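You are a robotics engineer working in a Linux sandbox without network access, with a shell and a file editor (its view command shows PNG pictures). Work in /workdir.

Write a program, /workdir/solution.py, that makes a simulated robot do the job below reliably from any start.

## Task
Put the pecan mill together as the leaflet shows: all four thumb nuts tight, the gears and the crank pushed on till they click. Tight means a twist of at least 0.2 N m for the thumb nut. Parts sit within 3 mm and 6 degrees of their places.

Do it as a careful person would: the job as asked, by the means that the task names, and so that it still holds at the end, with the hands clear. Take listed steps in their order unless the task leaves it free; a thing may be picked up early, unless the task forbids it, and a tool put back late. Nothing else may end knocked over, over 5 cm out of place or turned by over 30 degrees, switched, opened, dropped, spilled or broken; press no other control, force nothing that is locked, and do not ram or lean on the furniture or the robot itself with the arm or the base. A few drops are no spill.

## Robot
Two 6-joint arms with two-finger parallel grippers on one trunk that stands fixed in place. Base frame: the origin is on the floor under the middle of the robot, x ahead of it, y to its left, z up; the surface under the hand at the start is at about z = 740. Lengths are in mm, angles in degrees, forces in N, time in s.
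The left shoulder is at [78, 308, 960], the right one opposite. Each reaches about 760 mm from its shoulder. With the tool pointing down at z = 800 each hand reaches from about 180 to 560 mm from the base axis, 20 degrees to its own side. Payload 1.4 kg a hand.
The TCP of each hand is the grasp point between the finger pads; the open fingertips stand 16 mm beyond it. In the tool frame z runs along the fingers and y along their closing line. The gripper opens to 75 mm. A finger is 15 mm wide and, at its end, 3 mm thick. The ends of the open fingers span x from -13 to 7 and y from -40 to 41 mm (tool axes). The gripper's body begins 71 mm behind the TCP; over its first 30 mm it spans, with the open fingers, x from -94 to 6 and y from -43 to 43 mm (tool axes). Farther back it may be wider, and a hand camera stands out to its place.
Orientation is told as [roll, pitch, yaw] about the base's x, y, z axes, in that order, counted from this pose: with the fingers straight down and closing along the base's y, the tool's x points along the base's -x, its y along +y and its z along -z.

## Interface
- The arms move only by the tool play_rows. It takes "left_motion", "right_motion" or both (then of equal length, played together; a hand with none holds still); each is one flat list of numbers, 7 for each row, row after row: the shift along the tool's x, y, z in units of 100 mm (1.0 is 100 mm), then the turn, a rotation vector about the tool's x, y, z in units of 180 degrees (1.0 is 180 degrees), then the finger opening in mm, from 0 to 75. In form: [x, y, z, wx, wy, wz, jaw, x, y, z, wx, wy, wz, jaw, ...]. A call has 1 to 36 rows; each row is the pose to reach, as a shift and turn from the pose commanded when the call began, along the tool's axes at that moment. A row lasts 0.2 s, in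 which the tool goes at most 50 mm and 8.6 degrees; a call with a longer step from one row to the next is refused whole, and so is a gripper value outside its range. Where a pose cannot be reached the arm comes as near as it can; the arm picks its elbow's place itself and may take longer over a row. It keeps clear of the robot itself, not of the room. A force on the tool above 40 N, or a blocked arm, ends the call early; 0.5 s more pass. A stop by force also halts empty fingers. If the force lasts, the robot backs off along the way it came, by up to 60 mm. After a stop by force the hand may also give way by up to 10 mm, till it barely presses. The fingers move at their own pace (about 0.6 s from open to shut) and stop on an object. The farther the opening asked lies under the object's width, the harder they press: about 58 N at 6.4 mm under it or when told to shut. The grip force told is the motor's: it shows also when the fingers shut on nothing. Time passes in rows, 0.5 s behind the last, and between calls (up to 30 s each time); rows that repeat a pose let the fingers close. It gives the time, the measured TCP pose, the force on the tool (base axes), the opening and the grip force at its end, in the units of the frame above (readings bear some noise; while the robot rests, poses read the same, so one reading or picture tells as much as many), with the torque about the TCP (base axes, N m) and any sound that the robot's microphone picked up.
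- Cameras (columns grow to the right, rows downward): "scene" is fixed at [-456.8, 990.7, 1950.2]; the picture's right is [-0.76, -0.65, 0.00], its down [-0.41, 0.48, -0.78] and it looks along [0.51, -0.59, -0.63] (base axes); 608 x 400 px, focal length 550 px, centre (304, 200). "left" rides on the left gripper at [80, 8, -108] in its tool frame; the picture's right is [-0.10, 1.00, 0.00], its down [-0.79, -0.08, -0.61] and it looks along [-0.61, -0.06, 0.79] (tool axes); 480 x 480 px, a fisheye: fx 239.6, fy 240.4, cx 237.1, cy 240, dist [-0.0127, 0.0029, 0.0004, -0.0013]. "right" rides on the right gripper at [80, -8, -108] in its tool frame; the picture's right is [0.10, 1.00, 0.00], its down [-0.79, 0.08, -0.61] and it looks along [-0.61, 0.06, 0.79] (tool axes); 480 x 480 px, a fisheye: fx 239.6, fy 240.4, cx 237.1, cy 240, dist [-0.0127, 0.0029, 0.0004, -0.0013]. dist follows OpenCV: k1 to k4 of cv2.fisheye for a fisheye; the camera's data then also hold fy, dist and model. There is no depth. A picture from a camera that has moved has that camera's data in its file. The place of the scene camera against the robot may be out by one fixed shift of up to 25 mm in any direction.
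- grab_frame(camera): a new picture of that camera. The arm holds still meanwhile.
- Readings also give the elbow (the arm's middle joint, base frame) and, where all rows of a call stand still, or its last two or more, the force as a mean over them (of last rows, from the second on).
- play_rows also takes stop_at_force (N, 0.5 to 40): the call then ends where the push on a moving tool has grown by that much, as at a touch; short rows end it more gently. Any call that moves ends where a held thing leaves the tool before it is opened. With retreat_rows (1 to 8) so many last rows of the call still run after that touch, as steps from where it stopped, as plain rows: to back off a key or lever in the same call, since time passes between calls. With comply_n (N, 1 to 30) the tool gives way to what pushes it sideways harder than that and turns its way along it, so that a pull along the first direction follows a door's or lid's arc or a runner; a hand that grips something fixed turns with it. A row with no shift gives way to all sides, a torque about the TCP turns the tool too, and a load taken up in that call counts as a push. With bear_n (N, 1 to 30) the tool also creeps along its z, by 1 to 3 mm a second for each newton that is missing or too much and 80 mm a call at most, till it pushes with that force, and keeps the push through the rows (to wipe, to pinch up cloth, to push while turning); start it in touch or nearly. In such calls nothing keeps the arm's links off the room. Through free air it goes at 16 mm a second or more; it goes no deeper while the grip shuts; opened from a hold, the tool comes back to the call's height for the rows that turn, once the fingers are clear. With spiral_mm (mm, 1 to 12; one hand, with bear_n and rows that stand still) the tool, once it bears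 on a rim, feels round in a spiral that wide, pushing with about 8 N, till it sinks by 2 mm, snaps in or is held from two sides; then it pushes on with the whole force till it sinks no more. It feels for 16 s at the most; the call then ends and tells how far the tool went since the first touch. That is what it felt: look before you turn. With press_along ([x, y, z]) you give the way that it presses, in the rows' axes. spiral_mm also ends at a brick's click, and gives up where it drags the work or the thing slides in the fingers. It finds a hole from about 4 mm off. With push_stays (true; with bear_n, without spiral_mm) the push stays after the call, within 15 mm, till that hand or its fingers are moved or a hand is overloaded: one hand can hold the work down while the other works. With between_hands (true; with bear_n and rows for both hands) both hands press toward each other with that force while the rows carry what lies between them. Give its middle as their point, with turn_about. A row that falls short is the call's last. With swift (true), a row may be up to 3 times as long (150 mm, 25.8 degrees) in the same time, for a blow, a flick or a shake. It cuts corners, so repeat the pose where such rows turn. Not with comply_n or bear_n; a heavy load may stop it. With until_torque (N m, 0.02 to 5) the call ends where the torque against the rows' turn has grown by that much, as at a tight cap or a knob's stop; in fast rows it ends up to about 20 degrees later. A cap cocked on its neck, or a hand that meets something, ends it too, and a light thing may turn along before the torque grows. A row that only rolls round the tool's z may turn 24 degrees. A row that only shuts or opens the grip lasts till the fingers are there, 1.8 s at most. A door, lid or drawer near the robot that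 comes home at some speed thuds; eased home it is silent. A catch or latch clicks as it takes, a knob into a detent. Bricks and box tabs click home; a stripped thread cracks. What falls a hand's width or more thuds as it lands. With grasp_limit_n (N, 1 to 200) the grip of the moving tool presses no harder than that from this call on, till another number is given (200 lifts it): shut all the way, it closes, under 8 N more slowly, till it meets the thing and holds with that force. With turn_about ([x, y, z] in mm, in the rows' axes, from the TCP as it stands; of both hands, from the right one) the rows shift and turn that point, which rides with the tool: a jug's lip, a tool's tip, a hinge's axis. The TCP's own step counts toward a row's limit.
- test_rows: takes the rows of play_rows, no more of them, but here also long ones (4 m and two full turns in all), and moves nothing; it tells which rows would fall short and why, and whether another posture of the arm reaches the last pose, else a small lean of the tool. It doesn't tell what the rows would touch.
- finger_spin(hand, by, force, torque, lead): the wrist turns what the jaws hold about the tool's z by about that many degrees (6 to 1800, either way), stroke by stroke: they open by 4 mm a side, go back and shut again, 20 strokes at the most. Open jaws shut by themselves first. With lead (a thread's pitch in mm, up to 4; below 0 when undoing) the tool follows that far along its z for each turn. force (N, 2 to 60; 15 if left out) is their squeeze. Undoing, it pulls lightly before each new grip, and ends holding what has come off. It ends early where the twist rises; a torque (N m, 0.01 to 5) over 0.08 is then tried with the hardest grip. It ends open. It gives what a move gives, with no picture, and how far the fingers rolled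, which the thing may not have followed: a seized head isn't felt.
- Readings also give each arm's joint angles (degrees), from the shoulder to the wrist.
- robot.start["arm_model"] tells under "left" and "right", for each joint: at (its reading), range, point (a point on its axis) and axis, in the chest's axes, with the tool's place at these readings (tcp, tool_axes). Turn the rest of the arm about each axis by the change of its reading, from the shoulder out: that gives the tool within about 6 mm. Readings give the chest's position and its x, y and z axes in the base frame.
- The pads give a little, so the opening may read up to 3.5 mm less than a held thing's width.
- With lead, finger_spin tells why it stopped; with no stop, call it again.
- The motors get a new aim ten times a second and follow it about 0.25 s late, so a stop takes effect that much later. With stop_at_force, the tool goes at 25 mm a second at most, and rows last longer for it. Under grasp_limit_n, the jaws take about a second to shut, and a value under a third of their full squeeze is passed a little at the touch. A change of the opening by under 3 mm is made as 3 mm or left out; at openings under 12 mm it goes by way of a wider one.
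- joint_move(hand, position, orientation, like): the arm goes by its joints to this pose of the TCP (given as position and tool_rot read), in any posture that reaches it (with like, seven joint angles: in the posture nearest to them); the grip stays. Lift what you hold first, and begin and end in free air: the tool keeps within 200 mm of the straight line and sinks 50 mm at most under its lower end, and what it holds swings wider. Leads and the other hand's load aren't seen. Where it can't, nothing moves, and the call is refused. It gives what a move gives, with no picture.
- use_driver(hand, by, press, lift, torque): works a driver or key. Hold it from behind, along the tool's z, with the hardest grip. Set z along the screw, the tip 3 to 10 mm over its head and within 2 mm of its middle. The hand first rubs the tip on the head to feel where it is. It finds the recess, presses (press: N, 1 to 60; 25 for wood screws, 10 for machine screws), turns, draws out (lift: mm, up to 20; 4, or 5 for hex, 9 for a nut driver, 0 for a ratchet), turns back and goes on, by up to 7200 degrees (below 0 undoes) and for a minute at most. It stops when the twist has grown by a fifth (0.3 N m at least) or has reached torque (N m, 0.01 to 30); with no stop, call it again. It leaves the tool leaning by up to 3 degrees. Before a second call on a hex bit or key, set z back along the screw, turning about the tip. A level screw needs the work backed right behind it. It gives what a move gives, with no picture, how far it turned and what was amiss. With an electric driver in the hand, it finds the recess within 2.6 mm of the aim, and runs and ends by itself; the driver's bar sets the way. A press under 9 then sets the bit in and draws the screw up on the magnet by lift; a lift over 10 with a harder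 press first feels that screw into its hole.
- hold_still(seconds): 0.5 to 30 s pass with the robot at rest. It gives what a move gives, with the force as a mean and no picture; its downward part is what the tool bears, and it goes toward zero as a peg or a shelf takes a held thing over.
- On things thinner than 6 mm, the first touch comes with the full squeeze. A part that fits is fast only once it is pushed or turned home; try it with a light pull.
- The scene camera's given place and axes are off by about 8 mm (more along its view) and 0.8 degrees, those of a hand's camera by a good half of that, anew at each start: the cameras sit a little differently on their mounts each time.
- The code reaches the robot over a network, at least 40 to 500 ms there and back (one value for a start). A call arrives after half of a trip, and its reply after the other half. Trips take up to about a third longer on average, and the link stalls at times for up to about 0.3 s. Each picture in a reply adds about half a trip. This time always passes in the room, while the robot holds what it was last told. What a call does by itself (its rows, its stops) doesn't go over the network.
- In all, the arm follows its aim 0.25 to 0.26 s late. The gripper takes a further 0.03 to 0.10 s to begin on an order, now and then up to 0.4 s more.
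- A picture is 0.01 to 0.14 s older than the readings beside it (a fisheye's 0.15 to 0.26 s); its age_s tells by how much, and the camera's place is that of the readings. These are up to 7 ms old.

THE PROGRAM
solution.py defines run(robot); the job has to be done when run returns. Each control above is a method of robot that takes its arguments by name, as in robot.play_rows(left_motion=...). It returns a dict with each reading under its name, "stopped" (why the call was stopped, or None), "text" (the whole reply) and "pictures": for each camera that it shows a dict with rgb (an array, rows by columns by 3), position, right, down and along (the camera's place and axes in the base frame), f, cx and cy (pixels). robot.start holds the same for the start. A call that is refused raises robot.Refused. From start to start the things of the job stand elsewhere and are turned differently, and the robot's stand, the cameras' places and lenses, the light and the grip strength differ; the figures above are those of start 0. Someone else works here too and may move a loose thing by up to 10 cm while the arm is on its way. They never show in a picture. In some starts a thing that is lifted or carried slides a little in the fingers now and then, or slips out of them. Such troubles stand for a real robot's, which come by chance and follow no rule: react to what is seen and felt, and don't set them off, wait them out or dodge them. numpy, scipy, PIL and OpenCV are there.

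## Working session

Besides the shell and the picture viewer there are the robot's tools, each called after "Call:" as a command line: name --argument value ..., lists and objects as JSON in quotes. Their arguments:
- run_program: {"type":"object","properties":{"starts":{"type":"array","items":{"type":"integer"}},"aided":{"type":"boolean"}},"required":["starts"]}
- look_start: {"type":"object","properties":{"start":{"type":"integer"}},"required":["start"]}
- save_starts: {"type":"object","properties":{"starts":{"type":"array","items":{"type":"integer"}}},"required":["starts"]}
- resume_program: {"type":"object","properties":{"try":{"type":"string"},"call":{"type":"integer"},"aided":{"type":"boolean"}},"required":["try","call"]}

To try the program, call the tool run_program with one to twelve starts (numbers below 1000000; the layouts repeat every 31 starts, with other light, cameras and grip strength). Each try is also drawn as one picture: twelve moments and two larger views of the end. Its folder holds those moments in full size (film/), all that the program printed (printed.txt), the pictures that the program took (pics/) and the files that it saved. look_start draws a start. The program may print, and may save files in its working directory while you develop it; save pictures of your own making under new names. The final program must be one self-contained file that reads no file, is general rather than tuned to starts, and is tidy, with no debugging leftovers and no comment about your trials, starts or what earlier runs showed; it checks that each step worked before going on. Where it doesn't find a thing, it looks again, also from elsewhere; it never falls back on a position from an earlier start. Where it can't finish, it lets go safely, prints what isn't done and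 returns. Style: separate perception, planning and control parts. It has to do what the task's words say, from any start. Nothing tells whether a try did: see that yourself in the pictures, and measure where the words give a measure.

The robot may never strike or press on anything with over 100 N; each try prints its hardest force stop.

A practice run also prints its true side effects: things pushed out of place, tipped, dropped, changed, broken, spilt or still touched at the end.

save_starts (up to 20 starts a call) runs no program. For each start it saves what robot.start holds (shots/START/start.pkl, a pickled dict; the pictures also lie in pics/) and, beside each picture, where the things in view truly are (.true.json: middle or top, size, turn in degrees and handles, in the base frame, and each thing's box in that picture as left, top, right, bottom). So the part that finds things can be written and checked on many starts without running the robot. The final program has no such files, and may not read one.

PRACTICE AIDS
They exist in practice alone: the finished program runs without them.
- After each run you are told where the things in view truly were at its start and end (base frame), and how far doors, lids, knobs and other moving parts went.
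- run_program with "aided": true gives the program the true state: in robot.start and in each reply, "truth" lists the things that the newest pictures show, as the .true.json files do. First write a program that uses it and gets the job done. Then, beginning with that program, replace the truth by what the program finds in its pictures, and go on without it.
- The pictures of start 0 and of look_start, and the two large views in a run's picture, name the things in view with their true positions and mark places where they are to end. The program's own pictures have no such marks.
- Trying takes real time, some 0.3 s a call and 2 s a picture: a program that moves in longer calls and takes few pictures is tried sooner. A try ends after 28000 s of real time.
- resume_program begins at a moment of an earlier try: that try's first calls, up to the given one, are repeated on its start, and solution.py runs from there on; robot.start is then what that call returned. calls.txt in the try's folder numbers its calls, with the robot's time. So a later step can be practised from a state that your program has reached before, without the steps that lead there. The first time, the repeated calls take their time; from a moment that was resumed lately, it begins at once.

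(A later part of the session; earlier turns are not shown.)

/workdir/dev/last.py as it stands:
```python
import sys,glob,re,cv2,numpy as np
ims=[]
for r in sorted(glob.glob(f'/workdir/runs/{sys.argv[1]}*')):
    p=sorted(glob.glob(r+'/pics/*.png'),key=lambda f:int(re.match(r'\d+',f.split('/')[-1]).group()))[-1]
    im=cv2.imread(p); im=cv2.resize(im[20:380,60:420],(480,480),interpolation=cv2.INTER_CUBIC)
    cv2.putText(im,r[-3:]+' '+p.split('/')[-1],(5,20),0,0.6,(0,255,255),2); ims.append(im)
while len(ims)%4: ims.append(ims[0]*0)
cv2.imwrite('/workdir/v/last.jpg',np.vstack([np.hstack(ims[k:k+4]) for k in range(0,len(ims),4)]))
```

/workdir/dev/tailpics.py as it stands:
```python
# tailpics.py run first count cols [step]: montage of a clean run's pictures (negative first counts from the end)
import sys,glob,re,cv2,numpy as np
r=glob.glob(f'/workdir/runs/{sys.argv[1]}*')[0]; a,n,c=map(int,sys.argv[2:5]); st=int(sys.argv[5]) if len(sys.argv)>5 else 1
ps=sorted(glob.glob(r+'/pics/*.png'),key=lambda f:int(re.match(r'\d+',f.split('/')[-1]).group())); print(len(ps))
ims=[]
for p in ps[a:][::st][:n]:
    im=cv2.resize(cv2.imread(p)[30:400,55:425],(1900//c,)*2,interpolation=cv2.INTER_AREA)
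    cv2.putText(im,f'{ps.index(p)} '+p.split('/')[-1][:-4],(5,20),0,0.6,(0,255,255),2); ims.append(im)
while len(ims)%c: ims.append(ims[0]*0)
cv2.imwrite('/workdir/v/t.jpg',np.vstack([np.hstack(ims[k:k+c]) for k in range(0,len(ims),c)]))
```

Call:
run_program --starts '[236,237,238,239,240,241,242,243,244,246,257,281]'

```text
start 236: the program ran to its end; ended at 3162 s after 1281 calls; force stops 0; side effects: none; picture: runs/054_start236/film.png
truly, at the start (base frame, mm): mill frame middle [539.0, 117.0, 824.0], turned -92.0 degrees; catch box middle [473.0, 297.0, 762.0], turned 0.0 degrees; white bearing middle [600.0, 489.0, 752.0], turned 115.0 degrees; blue bearing middle [471.0, 581.0, 757.0], turned 137.0 degrees; white bearing middle [347.0, 133.0, 752.0], turned 146.0 degrees; blue bearing middle [725.0, 467.0, 757.0], turned -37.0 degrees; black roller middle [689.0, 339.0, 769.0], turned -85.0 degrees; silver roller middle [687.0, 271.0, 769.0], turned -85.0 degrees; hopper middle [589.0, -111.0, 770.0], turned -97.0 degrees; finger guard middle [498.0, -379.0, 762.0], turned 142.0 degrees; hopper lid middle [638.0, -282.0, 758.0], turned -113.0 degrees; black gear middle [387.0, -376.0, 750.0], turned -106.0 degrees; brass gear middle [412.0, -294.0, 750.0], turned 136.0 degrees; crank middle [385.0, -16.0, 751.0], turned 29.0 degrees; thumb nut middle [405.0, 194.0, 748.0], turned 178.0 degrees; thumb nut middle [378.0, -117.0, 748.0], turned -9.0 degrees
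truly, at the end (base frame, mm): mill frame middle [429.0, 224.0, 824.0], turned -10.0 degrees; catch box middle [425.0, 207.0, 770.0], turned -10.0 degrees; blue bearing middle [422.0, 187.0, 872.0], turned -10.0 degrees; hopper middle [429.0, 229.0, 920.0], turned -10.0 degrees; finger guard middle [428.0, 229.0, 917.0], turned -100.0 degrees; hopper lid middle [430.0, 229.0, 961.0], turned -99.0 degrees; black gear middle [398.0, 169.0, 854.0], turned 169.0 degrees; brass gear middle [437.0, 162.0, 854.0], turned 168.0 degrees; crank middle [429.0, 129.0, 826.0], turned -11.0 degrees; thumb nut middle [365.0, 285.0, 903.0], turned 97.0 degrees; thumb nut middle [511.0, 260.0, 903.0], turned 2.0 degrees; thumb nut middle [495.0, 173.0, 903.0], turned -38.0 degrees; thumb nut middle [350.0, 199.0, 903.0], turned -22.0 degrees; tasting dish middle [410.0, -535.0, 749.0], turned -90.0 degrees; tasting dish middle [410.0, -630.0, 749.0], turned -90.0 degrees; bearing rack middle [455.0, 415.0, 747.0], turned -90.0 degrees
Trying again: the thumb nut sits askew in the right hand.
Trying again: the thumb nut has not stayed in its place.
Trying again: the thumb nut sits askew in the right hand.
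The mill is put together.

start 237: the program ran to its end; ended at 3243 s after 1159 calls; force stops 0; side effects: none; picture: runs/054_start237/film.png
truly, at the start (base frame, mm): mill frame middle [420.0, 42.0, 824.0], turned -83.0 degrees; catch box middle [260.0, 185.0, 762.0], turned 28.0 degrees; white bearing middle [269.0, 34.0, 752.0], turned -130.0 degrees; blue bearing middle [264.0, 399.0, 757.0], turned -31.0 degrees; white bearing middle [349.0, 217.0, 752.0], turned -88.0 degrees; blue bearing middle [371.0, 407.0, 757.0], turned -51.0 degrees; black roller middle [592.0, 256.0, 769.0], turned -81.0 degrees; silver roller middle [594.0, 188.0, 769.0], turned -81.0 degrees; hopper middle [518.0, -221.0, 770.0], turned -100.0 degrees; finger guard middle [262.0, -486.0, 762.0], turned -163.0 degrees; hopper lid middle [462.0, -488.0, 758.0], turned -70.0 degrees; black gear middle [377.0, -173.0, 750.0], turned -148.0 degrees; brass gear middle [251.0, -323.0, 750.0], turned 143.0 degrees; crank middle [269.0, -398.0, 751.0], turned -125.0 degrees; thumb nut middle [582.0, 7.0, 748.0], turned -17.0 degrees; thumb nut middle [313.0, -152.0, 748.0], turned 150.0 degrees
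truly, at the end (base frame, mm): mill frame middle [356.0, -34.0, 824.0], turned -165.0 degrees; catch box middle [353.0, -16.0, 770.0], turned -165.0 degrees; white bearing middle [368.0, -82.0, 842.0], turned -165.0 degrees; blue bearing middle [368.0, -82.0, 872.0], turned -165.0 degrees; white bearing middle [347.0, 4.0, 842.0], turned 15.0 degrees; blue bearing middle [347.0, 4.0, 872.0], turned -165.0 degrees; black roller middle [375.0, -26.0, 854.0], turned 14.0 degrees; hopper middle [359.0, -38.0, 920.0], turned -165.0 degrees; hopper lid middle [358.0, -39.0, 961.0], turned -75.0 degrees; black gear middle [361.0, 29.0, 854.0], turned -165.0 degrees; brass gear middle [323.0, 19.0, 854.0], turned -166.0 degrees; crank middle [313.0, 52.0, 826.0], turned -166.0 degrees; thumb nut middle [418.0, 23.0, 903.0], turned -89.0 degrees; thumb nut middle [297.0, -100.0, 903.0], turned 9.0 degrees; thumb nut middle [275.0, -15.0, 903.0], turned -74.0 degrees; thumb nut middle [440.0, -62.0, 903.0], turned -94.0 degrees
Trying again: the catch box has slid in the fingers.
Trying again: the silver roller is not where it was.
Trying again: the left arm stopped: stopped in row 5 (left hand): the held thing left the tool; the commanded pose is now the measured one.
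Trying again: the black gear lies a little elsewhere.
Trying again: the brass gear lies a little elsewhere.
Trying again: the crank lies a little elsewhere.
Trying again: the finger guard is not where it was.
The mill is put together.

start 238: the program ran to its end; ended at 2466 s after 863 calls; force stops 0; side effects: none; picture: runs/054_start238/film.png
truly, at the start (base frame, mm): mill frame middle [320.0, 100.0, 824.0], turned 2.0 degrees; catch box middle [292.0, 299.0, 762.0], turned 97.0 degrees; white bearing middle [420.0, 275.0, 752.0], turned -107.0 degrees; blue bearing middle [591.0, 150.0, 757.0], turned -24.0 degrees; white bearing middle [443.0, 518.0, 752.0], turned 75.0 degrees; blue bearing middle [573.0, 464.0, 757.0], turned -32.0 degrees; black roller middle [554.0, 365.0, 769.0], turned -88.0 degrees; silver roller middle [548.0, 297.0, 769.0], turned -88.0 degrees; hopper middle [498.0, -100.0, 770.0], turned -74.0 degrees; finger guard middle [272.0, -324.0, 762.0], turned -147.0 degrees; hopper lid middle [369.0, -361.0, 758.0], turned -176.0 degrees; black gear middle [329.0, -95.0, 750.0], turned 156.0 degrees; brass gear middle [322.0, -188.0, 750.0], turned 37.0 degrees; crank middle [507.0, -359.0, 751.0], turned -23.0 degrees; thumb nut middle [563.0, -262.0, 748.0], turned -52.0 degrees; thumb nut middle [265.0, -23.0, 748.0], turned 36.0 degrees
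truly, at the end (base frame, mm): mill frame middle [350.0, 124.0, 824.0], turned 0.0 degrees; blue bearing middle [350.0, 85.0, 872.0], turned 0.0 degrees; white bearing middle [350.0, 174.0, 842.0], turned 0.0 degrees; blue bearing middle [350.0, 174.0, 872.0], turned 0.0 degrees; black roller middle [330.0, 122.0, 854.0], turned 0.0 degrees; silver roller middle [370.0, 113.0, 854.0], turned -179.0 degrees; hopper middle [349.0, 130.0, 920.0], turned 0.0 degrees; finger guard middle [350.0, 130.0, 917.0], turned 0.0 degrees; hopper lid middle [348.0, 130.0, 961.0], turned 180.0 degrees; brass gear middle [370.0, 64.0, 854.0], turned -180.0 degrees; thumb nut middle [276.0, 173.0, 903.0], turned -23.0 degrees; thumb nut middle [424.0, 173.0, 903.0], turned 59.0 degrees; thumb nut middle [276.0, 85.0, 903.0], turned 8.0 degrees; thumb nut middle [424.0, 85.0, 903.0], turned 48.0 degrees; tasting dish middle [310.0, -535.0, 749.0], turned -90.0 degrees; bearing rack middle [355.0, 415.0, 747.0], turned -90.0 degrees
The mill is put together.

start 239: the program ran to its end; ended at 6016 s after 2290 calls; force stops 0; side effects: none; picture: runs/054_start239/film.png
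truly, at the start (base frame, mm): mill frame middle [481.0, 149.0, 824.0], turned 5.0 degrees; catch box middle [494.0, 323.0, 762.0], turned -110.0 degrees; white bearing middle [511.0, 600.0, 752.0], turned -137.0 degrees; blue bearing middle [759.0, 516.0, 757.0], turned 87.0 degrees; white bearing middle [409.0, 407.0, 752.0], turned -171.0 degrees; blue bearing middle [396.0, 503.0, 757.0], turned -119.0 degrees; black roller middle [718.0, 382.0, 769.0], turned -106.0 degrees; silver roller middle [691.0, 319.0, 769.0], turned -106.0 degrees; hopper middle [688.0, -7.0, 770.0], turned -91.0 degrees; finger guard middle [455.0, -112.0, 762.0], turned -166.0 degrees; hopper lid middle [555.0, -192.0, 758.0], turned -77.0 degrees; black gear middle [445.0, -216.0, 750.0], turned 108.0 degrees; brass gear middle [535.0, -320.0, 750.0], turned -85.0 degrees; crank middle [463.0, -12.0, 751.0], turned 105.0 degrees; thumb nut middle [654.0, -179.0, 748.0], turned -154.0 degrees; thumb nut middle [746.0, -153.0, 748.0], turned 62.0 degrees
truly, at the end (base frame, mm): mill frame middle [463.0, 238.0, 824.0], turned -3.0 degrees; catch box middle [461.0, 220.0, 770.0], turned -3.0 degrees; white bearing middle [460.0, 199.0, 842.0], turned 176.0 degrees; blue bearing middle [461.0, 198.0, 872.0], turned -3.0 degrees; white bearing middle [466.0, 287.0, 842.0], turned 177.0 degrees; black roller middle [443.0, 235.0, 854.0], turned -4.0 degrees; silver roller middle [482.0, 223.0, 854.0], turned -4.0 degrees; hopper middle [464.0, 243.0, 920.0], turned -3.0 degrees; finger guard middle [455.0, -112.0, 762.0], turned -166.0 degrees; hopper lid middle [548.0, -67.0, 758.0], turned -90.0 degrees; black gear middle [445.0, -216.0, 750.0], turned 108.0 degrees; brass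 gear middle [535.0, -320.0, 750.0], turned -85.0 degrees; crank middle [463.0, -12.0, 751.0], turned 105.0 degrees; thumb nut middle [387.0, 203.0, 903.0], turned -105.0 degrees; thumb nut middle [534.0, 195.0, 903.0], turned -156.0 degrees; thumb nut middle [391.0, 291.0, 903.0], turned 2.0 degrees
Trying again: the catch box is not where it was.
Trying again: the thumb nut sits askew in the right hand.
Trying again: the thumb nut sits askew in the right hand.
Trying again: the hopper lid lies a little elsewhere.
Trying again: the thumb nut has not stayed in its place.
Trying again: the thumb nut is not where it was.
Trying again: the thumb nut is not where it was.
Trying again: the thumb nut is not to be found.
Trying again: the thumb nut is not where it was.
Trying again: the thumb nut is not where it was.
Trying again: the thumb nut is not where it was.
Trying again: the thumb nut is not where it was.
Trying again: the thumb nut is not where it was.
Trying again: the thumb nut is not to be found.
Trying again: the thumb nut is not to be found.
Trying again: the thumb nut is not to be found.
Trying again: the thumb nut is not where it was.
Trying again: the thumb nut is not to be found.
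Trying again: the thumb nut is not to be found.
Giving up: the thumb nut is not to be found. Not done: putting the thumb nut in; tightening the thumb nut; putting the black gear in; putting the brass gear in; putting the crank in; putting the finger guard in; putting the hopper lid in.

start 240: the program ran to its end; ended at 2732 s after 1091 calls; force stops 0; side effects: none; picture: runs/054_start240/film.png
truly, at the start (base frame, mm): mill frame middle [447.0, 0.0, 824.0], turned -99.0 degrees; catch box middle [292.0, 204.0, 762.0], turned -96.0 degrees; white bearing middle [314.0, 454.0, 752.0], turned 170.0 degrees; blue bearing middle [249.0, 55.0, 757.0], turned 110.0 degrees; white bearing middle [602.0, 320.0, 752.0], turned 106.0 degrees; blue bearing middle [482.0, 263.0, 757.0], turned -73.0 degrees; black roller middle [671.0, 129.0, 769.0], turned -125.0 degrees; silver roller middle [625.0, 79.0, 769.0], turned -125.0 degrees; hopper middle [476.0, -264.0, 770.0], turned 96.0 degrees; finger guard middle [289.0, -383.0, 762.0], turned -2.0 degrees; hopper lid middle [554.0, -475.0, 758.0], turned -145.0 degrees; black gear middle [393.0, 187.0, 750.0], turned -14.0 degrees; brass gear middle [355.0, -255.0, 750.0], turned 65.0 degrees; crank middle [277.0, -86.0, 751.0], turned 54.0 degrees; thumb nut middle [593.0, -96.0, 748.0], turned -47.0 degrees; thumb nut middle [333.0, -194.0, 748.0], turned 74.0 degrees
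truly, at the end (base frame, mm): mill frame middle [384.0, 125.0, 824.0], turned -14.0 degrees; catch box middle [381.0, 107.0, 770.0], turned -14.0 degrees; blue bearing middle [374.0, 87.0, 872.0], turned -14.0 degrees; white bearing middle [396.0, 173.0, 842.0], turned 166.0 degrees; blue bearing middle [396.0, 173.0, 872.0], turned -14.0 degrees; black roller middle [363.0, 127.0, 854.0], turned -15.0 degrees; silver roller middle [400.0, 109.0, 854.0], turned 164.0 degrees; hopper middle [385.0, 129.0, 920.0], turned 167.0 degrees; finger guard middle [384.0, 129.0, 917.0], turned 167.0 degrees; hopper lid middle [386.0, 130.0, 961.0], turned -104.0 degrees; black gear middle [349.0, 72.0, 854.0], turned 165.0 degrees; brass gear middle [388.0, 62.0, 854.0], turned -15.0 degrees; crank middle [378.0, 30.0, 826.0], turned -15.0 degrees; thumb nut middle [446.0, 69.0, 903.0], turned -6.0 degrees; thumb nut middle [324.0, 190.0, 903.0], turned 120.0 degrees; thumb nut middle [467.0, 155.0, 903.0], turned 102.0 degrees
The mill is put together.

start 241: the program ran to its end; ended at 3015 s after 1134 calls; force stops 0; side effects: none; picture: runs/054_start241/film.png
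truly, at the start (base frame, mm): mill frame middle [572.0, 85.0, 824.0], turned -7.0 degrees; catch box middle [366.0, 182.0, 762.0], turned 134.0 degrees; white bearing middle [527.0, 256.0, 752.0], turned 162.0 degrees; blue bearing middle [544.0, 326.0, 757.0], turned -6.0 degrees; white bearing middle [390.0, 305.0, 752.0], turned 72.0 degrees; blue bearing middle [620.0, 210.0, 757.0], turned -155.0 degrees; black roller middle [700.0, 360.0, 769.0], turned -95.0 degrees; silver roller middle [686.0, 293.0, 769.0], turned -95.0 degrees; hopper middle [600.0, -105.0, 770.0], turned -90.0 degrees; finger guard middle [483.0, -161.0, 762.0], turned -157.0 degrees; hopper lid middle [611.0, -310.0, 758.0], turned 166.0 degrees; black gear middle [381.0, -171.0, 750.0], turned 133.0 degrees; brass gear middle [429.0, -319.0, 750.0], turned -10.0 degrees; crank middle [466.0, -88.0, 751.0], turned 56.0 degrees; thumb nut middle [428.0, 63.0, 748.0], turned 101.0 degrees; thumb nut middle [470.0, -248.0, 748.0], turned -32.0 degrees
truly, at the end (base frame, mm): mill frame middle [443.0, 164.0, 824.0], turned -32.0 degrees; blue bearing middle [423.0, 131.0, 872.0], turned 148.0 degrees; hopper middle [446.0, 168.0, 920.0], turned -31.0 degrees; finger guard middle [448.0, 168.0, 917.0], turned -121.0 degrees; hopper lid middle [446.0, 169.0, 961.0], turned -121.0 degrees; black gear middle [395.0, 124.0, 854.0], turned 149.0 degrees; brass gear middle [429.0, 103.0, 854.0], turned -32.0 degrees; crank middle [411.0, 74.0, 826.0], turned -32.0 degrees; thumb nut middle [532.0, 167.0, 903.0], turned 41.0 degrees; thumb nut middle [486.0, 92.0, 903.0], turned -54.0 degrees; thumb nut middle [406.0, 245.0, 903.0], turned 176.0 degrees; thumb nut middle [360.0, 170.0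, 903.0], turned -173.0 degrees; tasting dish middle [410.0, -535.0, 749.0], turned -90.0 degrees; tasting dish middle [410.0, -630.0, 749.0], turned -90.0 degrees; bearing rack middle [455.0, 415.0, 747.0], turned -90.0 degrees; tasting dish middle [510.0, -539.0, 749.0], turned -90.0 degrees
Trying again: the left arm stopped: stopped in row 7 (left hand): the held thing left the tool; the commanded pose is now the measured one.
Trying again: the thumb nut sits askew in the right hand.
The mill is put together.

start 242: the program ran to its end; ended at 3217 s after 1255 calls; force stops 1, the hardest at 40 N; side effects: none; picture: runs/054_start242/film.png
truly, at the start (base frame, mm): mill frame middle [433.0, 32.0, 824.0], turned -75.0 degrees; catch box middle [409.0, 216.0, 762.0], turned -101.0 degrees; white bearing middle [276.0, 40.0, 752.0], turned 96.0 degrees; blue bearing middle [369.0, 494.0, 757.0], turned -87.0 degrees; white bearing middle [432.0, 453.0, 752.0], turned -161.0 degrees; blue bearing middle [281.0, 307.0, 757.0], turned 82.0 degrees; black roller middle [571.0, 315.0, 769.0], turned -90.0 degrees; silver roller middle [563.0, 247.0, 769.0], turned -90.0 degrees; hopper middle [636.0, 102.0, 770.0], turned 115.0 degrees; finger guard middle [298.0, -330.0, 762.0], turned -14.0 degrees; hopper lid middle [488.0, -309.0, 758.0], turned 150.0 degrees; black gear middle [645.0, -90.0, 750.0], turned 133.0 degrees; brass gear middle [501.0, -130.0, 750.0], turned -145.0 degrees; crank middle [364.0, -214.0, 751.0], turned -8.0 degrees; thumb nut middle [435.0, -159.0, 748.0], turned -109.0 degrees; thumb nut middle [468.0, -465.0, 748.0], turned -109.0 degrees
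truly, at the end (base frame, mm): mill frame middle [459.0, 34.0, 824.0], turned -59.0 degrees; catch box middle [443.0, 25.0, 770.0], turned -58.0 degrees; hopper middle [463.0, 35.0, 920.0], turned 121.0 degrees; finger guard middle [463.0, 36.0, 917.0], turned -59.0 degrees; hopper lid middle [464.0, 35.0, 961.0], turned 121.0 degrees; black gear middle [398.0, 20.0, 854.0], turned -59.0 degrees; brass gear middle [419.0, -14.0, 854.0], turned -59.0 degrees; crank middle [389.0, -31.0, 826.0], turned -59.0 degrees; thumb nut middle [462.0, 122.0, 903.0], turned -153.0 degrees; thumb nut middle [387.0, 76.0, 903.0], turned -62.0 degrees; thumb nut middle [539.0, -4.0, 903.0], turned -145.0 degrees; thumb nut middle [464.0, -50.0, 903.0], turned -85.0 degrees; tasting dish middle [360.0, -585.0, 749.0], turned -90.0 degrees; end cap middle [360.0, 673.0, 757.0], turned -90.0 degrees; bearing rack middle [405.0, 365.0, 747.0], turned -90.0 degrees; tasting dish middle [360.0, -680.0, 749.0], turned -90.0 degrees
Trying again: the left arm is held back.
Trying again: the left arm stopped: stopped in row 5 (left hand): the force on the tool passed its limit at 40 N (the readings are from after the stop); the commanded pose is now the measured one.
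Trying again: the white bearing is not where it was.
Trying again: the fingers have missed the black gear.
Trying again: the black gear lies a little elsewhere.
Trying again: the right arm is held back.
Trying again: the black gear sits askew in the right hand.
The mill is put together.

start 243: the program ran to its end; ended at 3645 s after 1383 calls; force stops 0; side effects: none; picture: runs/054_start243/film.png
truly, at the start (base frame, mm): mill frame middle [655.0, 102.0, 824.0], turned 177.0 degrees; catch box middle [379.0, 236.0, 762.0], turned 146.0 degrees; white bearing middle [512.0, 252.0, 752.0], turned 97.0 degrees; blue bearing middle [705.0, 442.0, 757.0], turned -164.0 degrees; white bearing middle [341.0, 385.0, 752.0], turned 104.0 degrees; blue bearing middle [791.0, 319.0, 757.0], turned 12.0 degrees; black roller middle [627.0, 297.0, 769.0], turned -85.0 degrees; silver roller middle [625.0, 229.0, 769.0], turned -85.0 degrees; hopper middle [544.0, -207.0, 770.0], turned -97.0 degrees; finger guard middle [370.0, -96.0, 762.0], turned 16.0 degrees; hopper lid middle [601.0, -415.0, 758.0], turned -168.0 degrees; black gear middle [360.0, -204.0, 750.0], turned 33.0 degrees; brass gear middle [453.0, 126.0, 750.0], turned 8.0 degrees; crank middle [352.0, 53.0, 751.0], turned -65.0 degrees; thumb nut middle [462.0, -378.0, 748.0], turned 63.0 degrees; thumb nut middle [660.0, -269.0, 748.0], turned 76.0 degrees
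truly, at the end (base frame, mm): mill frame middle [421.0, 137.0, 824.0], turned -179.0 degrees; catch box middle [420.0, 155.0, 770.0], turned -179.0 degrees; white bearing middle [421.0, 87.0, 842.0], turned -179.0 degrees; blue bearing middle [421.0, 87.0, 872.0], turned -179.0 degrees; white bearing middle [421.0, 175.0, 842.0], turned 1.0 degrees; blue bearing middle [421.0, 175.0, 872.0], turned 1.0 degrees; black roller middle [441.0, 140.0, 854.0], turned 0.0 degrees; silver roller middle [401.0, 147.0, 854.0], turned 180.0 degrees; hopper middle [422.0, 131.0, 920.0], turned 1.0 degrees; finger guard middle [423.0, 130.0, 917.0], turned 1.0 degrees; hopper lid middle [421.0, 132.0, 961.0], turned -89.0 degrees; black gear middle [441.0, 197.0, 854.0], turned 180.0 degrees; brass gear middle [401.0, 196.0, 854.0], turned 0.0 degrees; crank middle [401.0, 230.0, 826.0], turned 180.0 degrees; thumb nut middle [348.0, 86.0, 903.0], turned -1.0 degrees; thumb nut middle [346.0, 174.0, 903.0], turned 86.0 degrees
Trying again: the black roller sits askew in the right hand.
Trying again: the thumb nut sits askew in the right hand.
Trying again: the hopper lid is not where it was.
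The mill is put together.

start 244: the program ran to its end; ended at 2636 s after 973 calls; force stops 0; side effects: none; picture: runs/054_start244/film.png
truly, at the start (base frame, mm): mill frame middle [448.0, 64.0, 824.0], turned -91.0 degrees; catch box middle [290.0, 226.0, 762.0], turned -45.0 degrees; white bearing middle [220.0, 57.0, 752.0], turned -72.0 degrees; blue bearing middle [657.0, 382.0, 757.0], turned -77.0 degrees; white bearing middle [248.0, 434.0, 752.0], turned -90.0 degrees; blue bearing middle [604.0, 41.0, 757.0], turned -164.0 degrees; black roller middle [535.0, 305.0, 769.0], turned -87.0 degrees; silver roller middle [529.0, 236.0, 769.0], turned -87.0 degrees; hopper middle [460.0, -146.0, 770.0], turned -93.0 degrees; finger guard middle [305.0, -279.0, 762.0], turned 152.0 degrees; hopper lid middle [568.0, -315.0, 758.0], turned -49.0 degrees; black gear middle [275.0, 47.0, 750.0], turned 90.0 degrees; brass gear middle [297.0, 117.0, 750.0], turned -76.0 degrees; crank middle [294.0, -187.0, 751.0], turned -91.0 degrees; thumb nut middle [339.0, -103.0, 748.0], turned -96.0 degrees; thumb nut middle [266.0, -91.0, 748.0], turned 136.0 degrees
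truly, at the end (base frame, mm): mill frame middle [400.0, 109.0, 824.0], turned -26.0 degrees; catch box middle [391.0, 93.0, 770.0], turned -26.0 degrees; black roller middle [381.0, 115.0, 854.0], turned -27.0 degrees; silver roller middle [413.0, 90.0, 854.0], turned -26.0 degrees; hopper middle [403.0, 114.0, 920.0], turned -26.0 degrees; finger guard middle [404.0, 113.0, 917.0], turned 154.0 degrees; hopper lid middle [405.0, 114.0, 961.0], turned -26.0 degrees; crank middle [375.0, 17.0, 826.0], turned -26.0 degrees; thumb nut middle [355.0, 185.0, 903.0], turned -119.0 degrees; thumb nut middle [488.0, 120.0, 903.0], turned -175.0 degrees; thumb nut middle [316.0, 106.0, 903.0], turned -99.0 degrees; thumb nut middle [449.0, 41.0, 903.0], turned 30.0 degrees; tasting dish middle [310.0, -585.0, 749.0], turned -90.0 degrees; bearing rack middle [355.0, 365.0, 747.0], turned -90.0 degrees; end cap middle [310.0, 673.0, 757.0], turned -90.0 degrees; tasting dish middle [410.0, -589.0, 749.0], turned -90.0 degrees
Trying again: the crank cannot be taken anew.
Trying again: the crank cannot be taken anew.
Trying again: the crank cannot be taken anew.
The mill is put together.

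start 246: the program ran to its end; ended at 3038 s after 1038 calls; force stops 0; side effects: none; picture: runs/054_start246/film.png
truly, at the start (base frame, mm): mill frame middle [465.0, 106.0, 824.0], turned -93.0 degrees; catch box middle [354.0, 274.0, 762.0], turned 80.0 degrees; white bearing middle [274.0, 510.0, 752.0], turned 170.0 degrees; blue bearing middle [314.0, 171.0, 757.0], turned 15.0 degrees; white bearing middle [347.0, 393.0, 758.0], turned -92.0 degrees; blue bearing middle [527.0, 496.0, 757.0], turned 88.0 degrees; black roller middle [621.0, 359.0, 769.0], turned -95.0 degrees; silver roller middle [607.0, 292.0, 769.0], turned -95.0 degrees; hopper middle [432.0, -145.0, 770.0], turned -92.0 degrees; finger guard middle [266.0, -314.0, 762.0], turned -161.0 degrees; hopper lid middle [412.0, -410.0, 758.0], turned 4.0 degrees; black gear middle [251.0, 45.0, 750.0], turned -77.0 degrees; brass gear middle [288.0, -128.0, 750.0], turned 42.0 degrees; crank middle [410.0, -297.0, 751.0], turned 145.0 degrees; thumb nut middle [603.0, 10.0, 748.0], turned -167.0 degrees; thumb nut middle [342.0, -298.0, 748.0], turned -38.0 degrees
truly, at the end (base frame, mm): mill frame middle [470.0, 183.0, 824.0], turned -120.0 degrees; catch box middle [454.0, 191.0, 770.0], turned -120.0 degrees; blue bearing middle [436.0, 202.0, 872.0], turned 60.0 degrees; hopper middle [474.0, 179.0, 920.0], turned -120.0 degrees; finger guard middle [475.0, 179.0, 917.0], turned -30.0 degrees; hopper lid middle [473.0, 180.0, 961.0], turned 149.0 degrees; black gear middle [429.0, 230.0, 854.0], turned -120.0 degrees; brass gear middle [409.0, 196.0, 854.0], turned -120.0 degrees; crank middle [380.0, 214.0, 826.0], turned -120.0 degrees; thumb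 nut middle [399.0, 138.0, 903.0], turned 154.0 degrees; thumb nut middle [474.0, 266.0, 903.0], turned -47.0 degrees; thumb nut middle [550.0, 222.0, 903.0], turned 151.0 degrees; thumb nut middle [475.0, 94.0, 903.0], turned -145.0 degrees; tasting dish middle [310.0, -535.0, 749.0], turned -90.0 degrees; bearing rack middle [371.0, 392.0, 747.0], turned -92.0 degrees; tasting dish middle [310.0, -630.0, 749.0], turned -90.0 degrees
Trying again: the right arm is too short.
Trying again: the silver roller has slid in the fingers.
Trying again: the fingers have missed the thumb nut.
Trying again: the right arm stopped: stopped in row 8 (right hand): the held thing left the tool; the commanded pose is now the measured one.
The mill is put together.

start 257: the program ran to its end; ended at 3982 s after 1589 calls; force stops 0; side effects: none; picture: runs/054_start257/film.png
truly, at the start (base frame, mm): mill frame middle [534.0, 10.0, 824.0], turned -1.0 degrees; catch box middle [417.0, 168.0, 762.0], turned 94.0 degrees; white bearing middle [530.0, 144.0, 752.0], turned 87.0 degrees; blue bearing middle [551.0, 428.0, 757.0], turned -46.0 degrees; white bearing middle [394.0, 66.0, 752.0], turned -95.0 degrees; blue bearing middle [465.0, 453.0, 757.0], turned 28.0 degrees; black roller middle [684.0, 270.0, 769.0], turned -83.0 degrees; silver roller middle [684.0, 201.0, 769.0], turned -83.0 degrees; hopper middle [594.0, -173.0, 770.0], turned -90.0 degrees; finger guard middle [446.0, -385.0, 762.0], turned -40.0 degrees; hopper lid middle [447.0, -152.0, 758.0], turned -122.0 degrees; black gear middle [456.0, -270.0, 750.0], turned -40.0 degrees; brass gear middle [317.0, 17.0, 750.0], turned 171.0 degrees; crank middle [564.0, -458.0, 751.0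], turned 25.0 degrees; thumb nut middle [686.0, 124.0, 748.0], turned -95.0 degrees; thumb nut middle [388.0, -31.0, 748.0], turned 143.0 degrees
truly, at the end (base frame, mm): mill frame middle [446.0, 148.0, 824.0], turned -18.0 degrees; white bearing middle [460.0, 195.0, 842.0], turned 162.0 degrees; blue bearing middle [460.0, 195.0, 872.0], turned -18.0 degrees; hopper middle [447.0, 153.0, 920.0], turned -18.0 degrees; hopper lid middle [446.0, 153.0, 961.0], turned -108.0 degrees; black gear middle [407.0, 97.0, 854.0], turned -18.0 degrees; brass gear middle [446.0, 85.0, 854.0], turned 162.0 degrees; crank middle [436.0, 52.0, 826.0], turned -18.0 degrees; thumb nut middle [363.0, 133.0, 903.0], turned -29.0 degrees; thumb nut middle [390.0, 217.0, 903.0], turned 71.0 degrees; thumb nut middle [531.0, 171.0, 903.0], turned 132.0 degrees; thumb nut middle [504.0, 88.0, 903.0], turned -132.0 degrees; tasting dish middle [410.0, -635.0, 749.0], turned -90.0 degrees; bearing rack middle [455.0, 315.0, 747.0], turned -90.0 degrees; tasting dish middle [410.0, -730.0, 749.0], turned -90.0 degrees; tasting dish middle [510.0, -639.0, 749.0], turned -90.0 degrees
Trying again: the thumb nut is not where it was.
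Trying again: the thumb nut sits askew in the left hand.
Trying again: the fingers have missed the thumb nut.
Trying again: the thumb nut is not where it was.
Trying again: the thumb nut does not go in.
The mill is put together.

start 281: the program ran to its end; ended at 6764 s after 2278 calls; force stops 0; side effects: fruit press leaflet was pushed out of place; picture: runs/054_start281/film.png
truly, at the start (base frame, mm): mill frame middle [400.0, 46.0, 824.0], turned -29.0 degrees; catch box middle [327.0, 228.0, 762.0], turned -76.0 degrees; white bearing middle [173.0, 321.0, 752.0], turned -68.0 degrees; blue bearing middle [343.0, 502.0, 757.0], turned 9.0 degrees; white bearing middle [204.0, 468.0, 752.0], turned 25.0 degrees; blue bearing middle [545.0, 416.0, 757.0], turned -87.0 degrees; black roller middle [557.0, 313.0, 769.0], turned -120.0 degrees; silver roller middle [516.0, 258.0, 769.0], turned -120.0 degrees; hopper middle [335.0, -174.0, 770.0], turned -97.0 degrees; finger guard middle [307.0, -453.0, 762.0], turned 123.0 degrees; hopper lid middle [483.0, -433.0, 758.0], turned -41.0 degrees; black gear middle [242.0, -328.0, 750.0], turned -174.0 degrees; brass gear middle [342.0, -334.0, 750.0], turned -103.0 degrees; crank middle [190.0, 116.0, 751.0], turned 133.0 degrees; thumb nut middle [226.0, -171.0, 748.0], turned -165.0 degrees; thumb nut middle [243.0, -19.0, 748.0], turned -143.0 degrees
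truly, at the end (base frame, mm): mill frame middle [473.0, 30.0, 824.0], turned -62.0 degrees; catch box middle [456.0, 22.0, 770.0], turned -62.0 degrees; hopper middle [477.0, 32.0, 920.0], turned 118.0 degrees; hopper lid middle [483.0, -433.0, 758.0], turned -41.0 degrees; brass gear middle [430.0, -16.0, 854.0], turned 118.0 degrees; crank middle [400.0, -31.0, 826.0], turned -62.0 degrees; thumb nut middle [473.0, -54.0, 903.0], turned -58.0 degrees; thumb nut middle [551.0, -13.0, 903.0], turned -58.0 degrees; tasting dish middle [260.0, -585.0, 749.0], turned -90.0 degrees; bearing rack middle [305.0, 365.0, 747.0], turned -90.0 degrees; tasting dish middle [360.0, -589.0, 749.0], turned -90.0 degrees; end cap middle [260.0, 673.0, 757.0], turned -90.0 degrees; tasting dish middle [260.0, -680.0, 749.0], turned -90.0 degrees; wing nut middle [260.0, 720.0, 758.0], turned 0.0 degrees; tasting dish middle [360.0, -684.0, 749.0], turned -90.0 degrees; tasting dish middle [460.0, -593.0, 749.0], turned -90.0 degrees
Trying again: the fingers have missed the white bearing.
Trying again: the fingers have missed the silver roller.
Trying again: the fingers have missed the silver roller.
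Trying again: the black gear sits askew in the right hand.
Trying again: the black gear sits askew in the right hand.
Trying again: the right arm stopped: right hand out of reach, approached as far as the arm can: row 2 (row 2: the arm would meet the robot's body; short by 3.0 mm and 0.0 degrees).
Trying again: the crank lies a little elsewhere.
Trying again: the crank lies a little elsewhere.
Trying again: the finger guard has not stayed in its place.
Trying again: the finger guard lies a little elsewhere.
Trying again: the finger guard is not where it was.
Trying again: the finger guard lies a little elsewhere.
Trying again: the finger guard is not where it was.
Trying again: the finger guard lies a little elsewhere.
Trying again: the fingers have missed the finger guard.
Trying again: the finger guard is not where it was.
Trying again: the finger guard lies a little elsewhere.
Trying again: the finger guard is not where it was.
Trying again: the finger guard is not to be found.
Trying again: the finger guard is not to be found.
Trying again: the finger guard lies a little elsewhere.
Trying again: the fingers have missed the finger guard.
Trying again: the right arm is held back.
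Trying again: the finger guard is not where it was.
Giving up: the finger guard is not where it was. Not done: putting the finger guard in; putting the hopper lid in.
```

```bash
cd /workdir; cmp solution.py dev/solution_051.py && echo same; for n in 236 237 238 239 240 241 242 243 244 246 257 281; do echo "$n $(stat -c %y runs/054_start$n/film.png | cut -c12-19) first pic $(stat -c %y runs/054_start$n/pics/000_left.png | cut -c12-19) $(ls runs/054_start$n/pics/*.png | wc -l)"; done; python3 dev/last.py 054; python3 dev/tailpics.py 054_start281 205 64 8; cp v/t.jpg v/t1.jpg; python3 dev/tailpics.py 054_start239 160 64 8
```

```text
same
236 00:00:00 first pic 00:00:00 249
237 00:00:00 first pic 00:00:00 213
238 00:00:00 first pic 00:00:00 155
239 00:00:00 first pic 00:00:00 785
240 00:00:00 first pic 00:00:00 198
241 00:00:00 first pic 00:00:00 206
242 00:00:00 first pic 00:00:00 238
243 00:00:00 first pic 00:00:00 240
244 00:00:00 first pic 00:00:00 173
246 00:00:00 first pic 00:00:00 192
257 00:00:00 first pic 00:00:00 284
281 00:00:00 first pic 00:00:00 659
659
785
```

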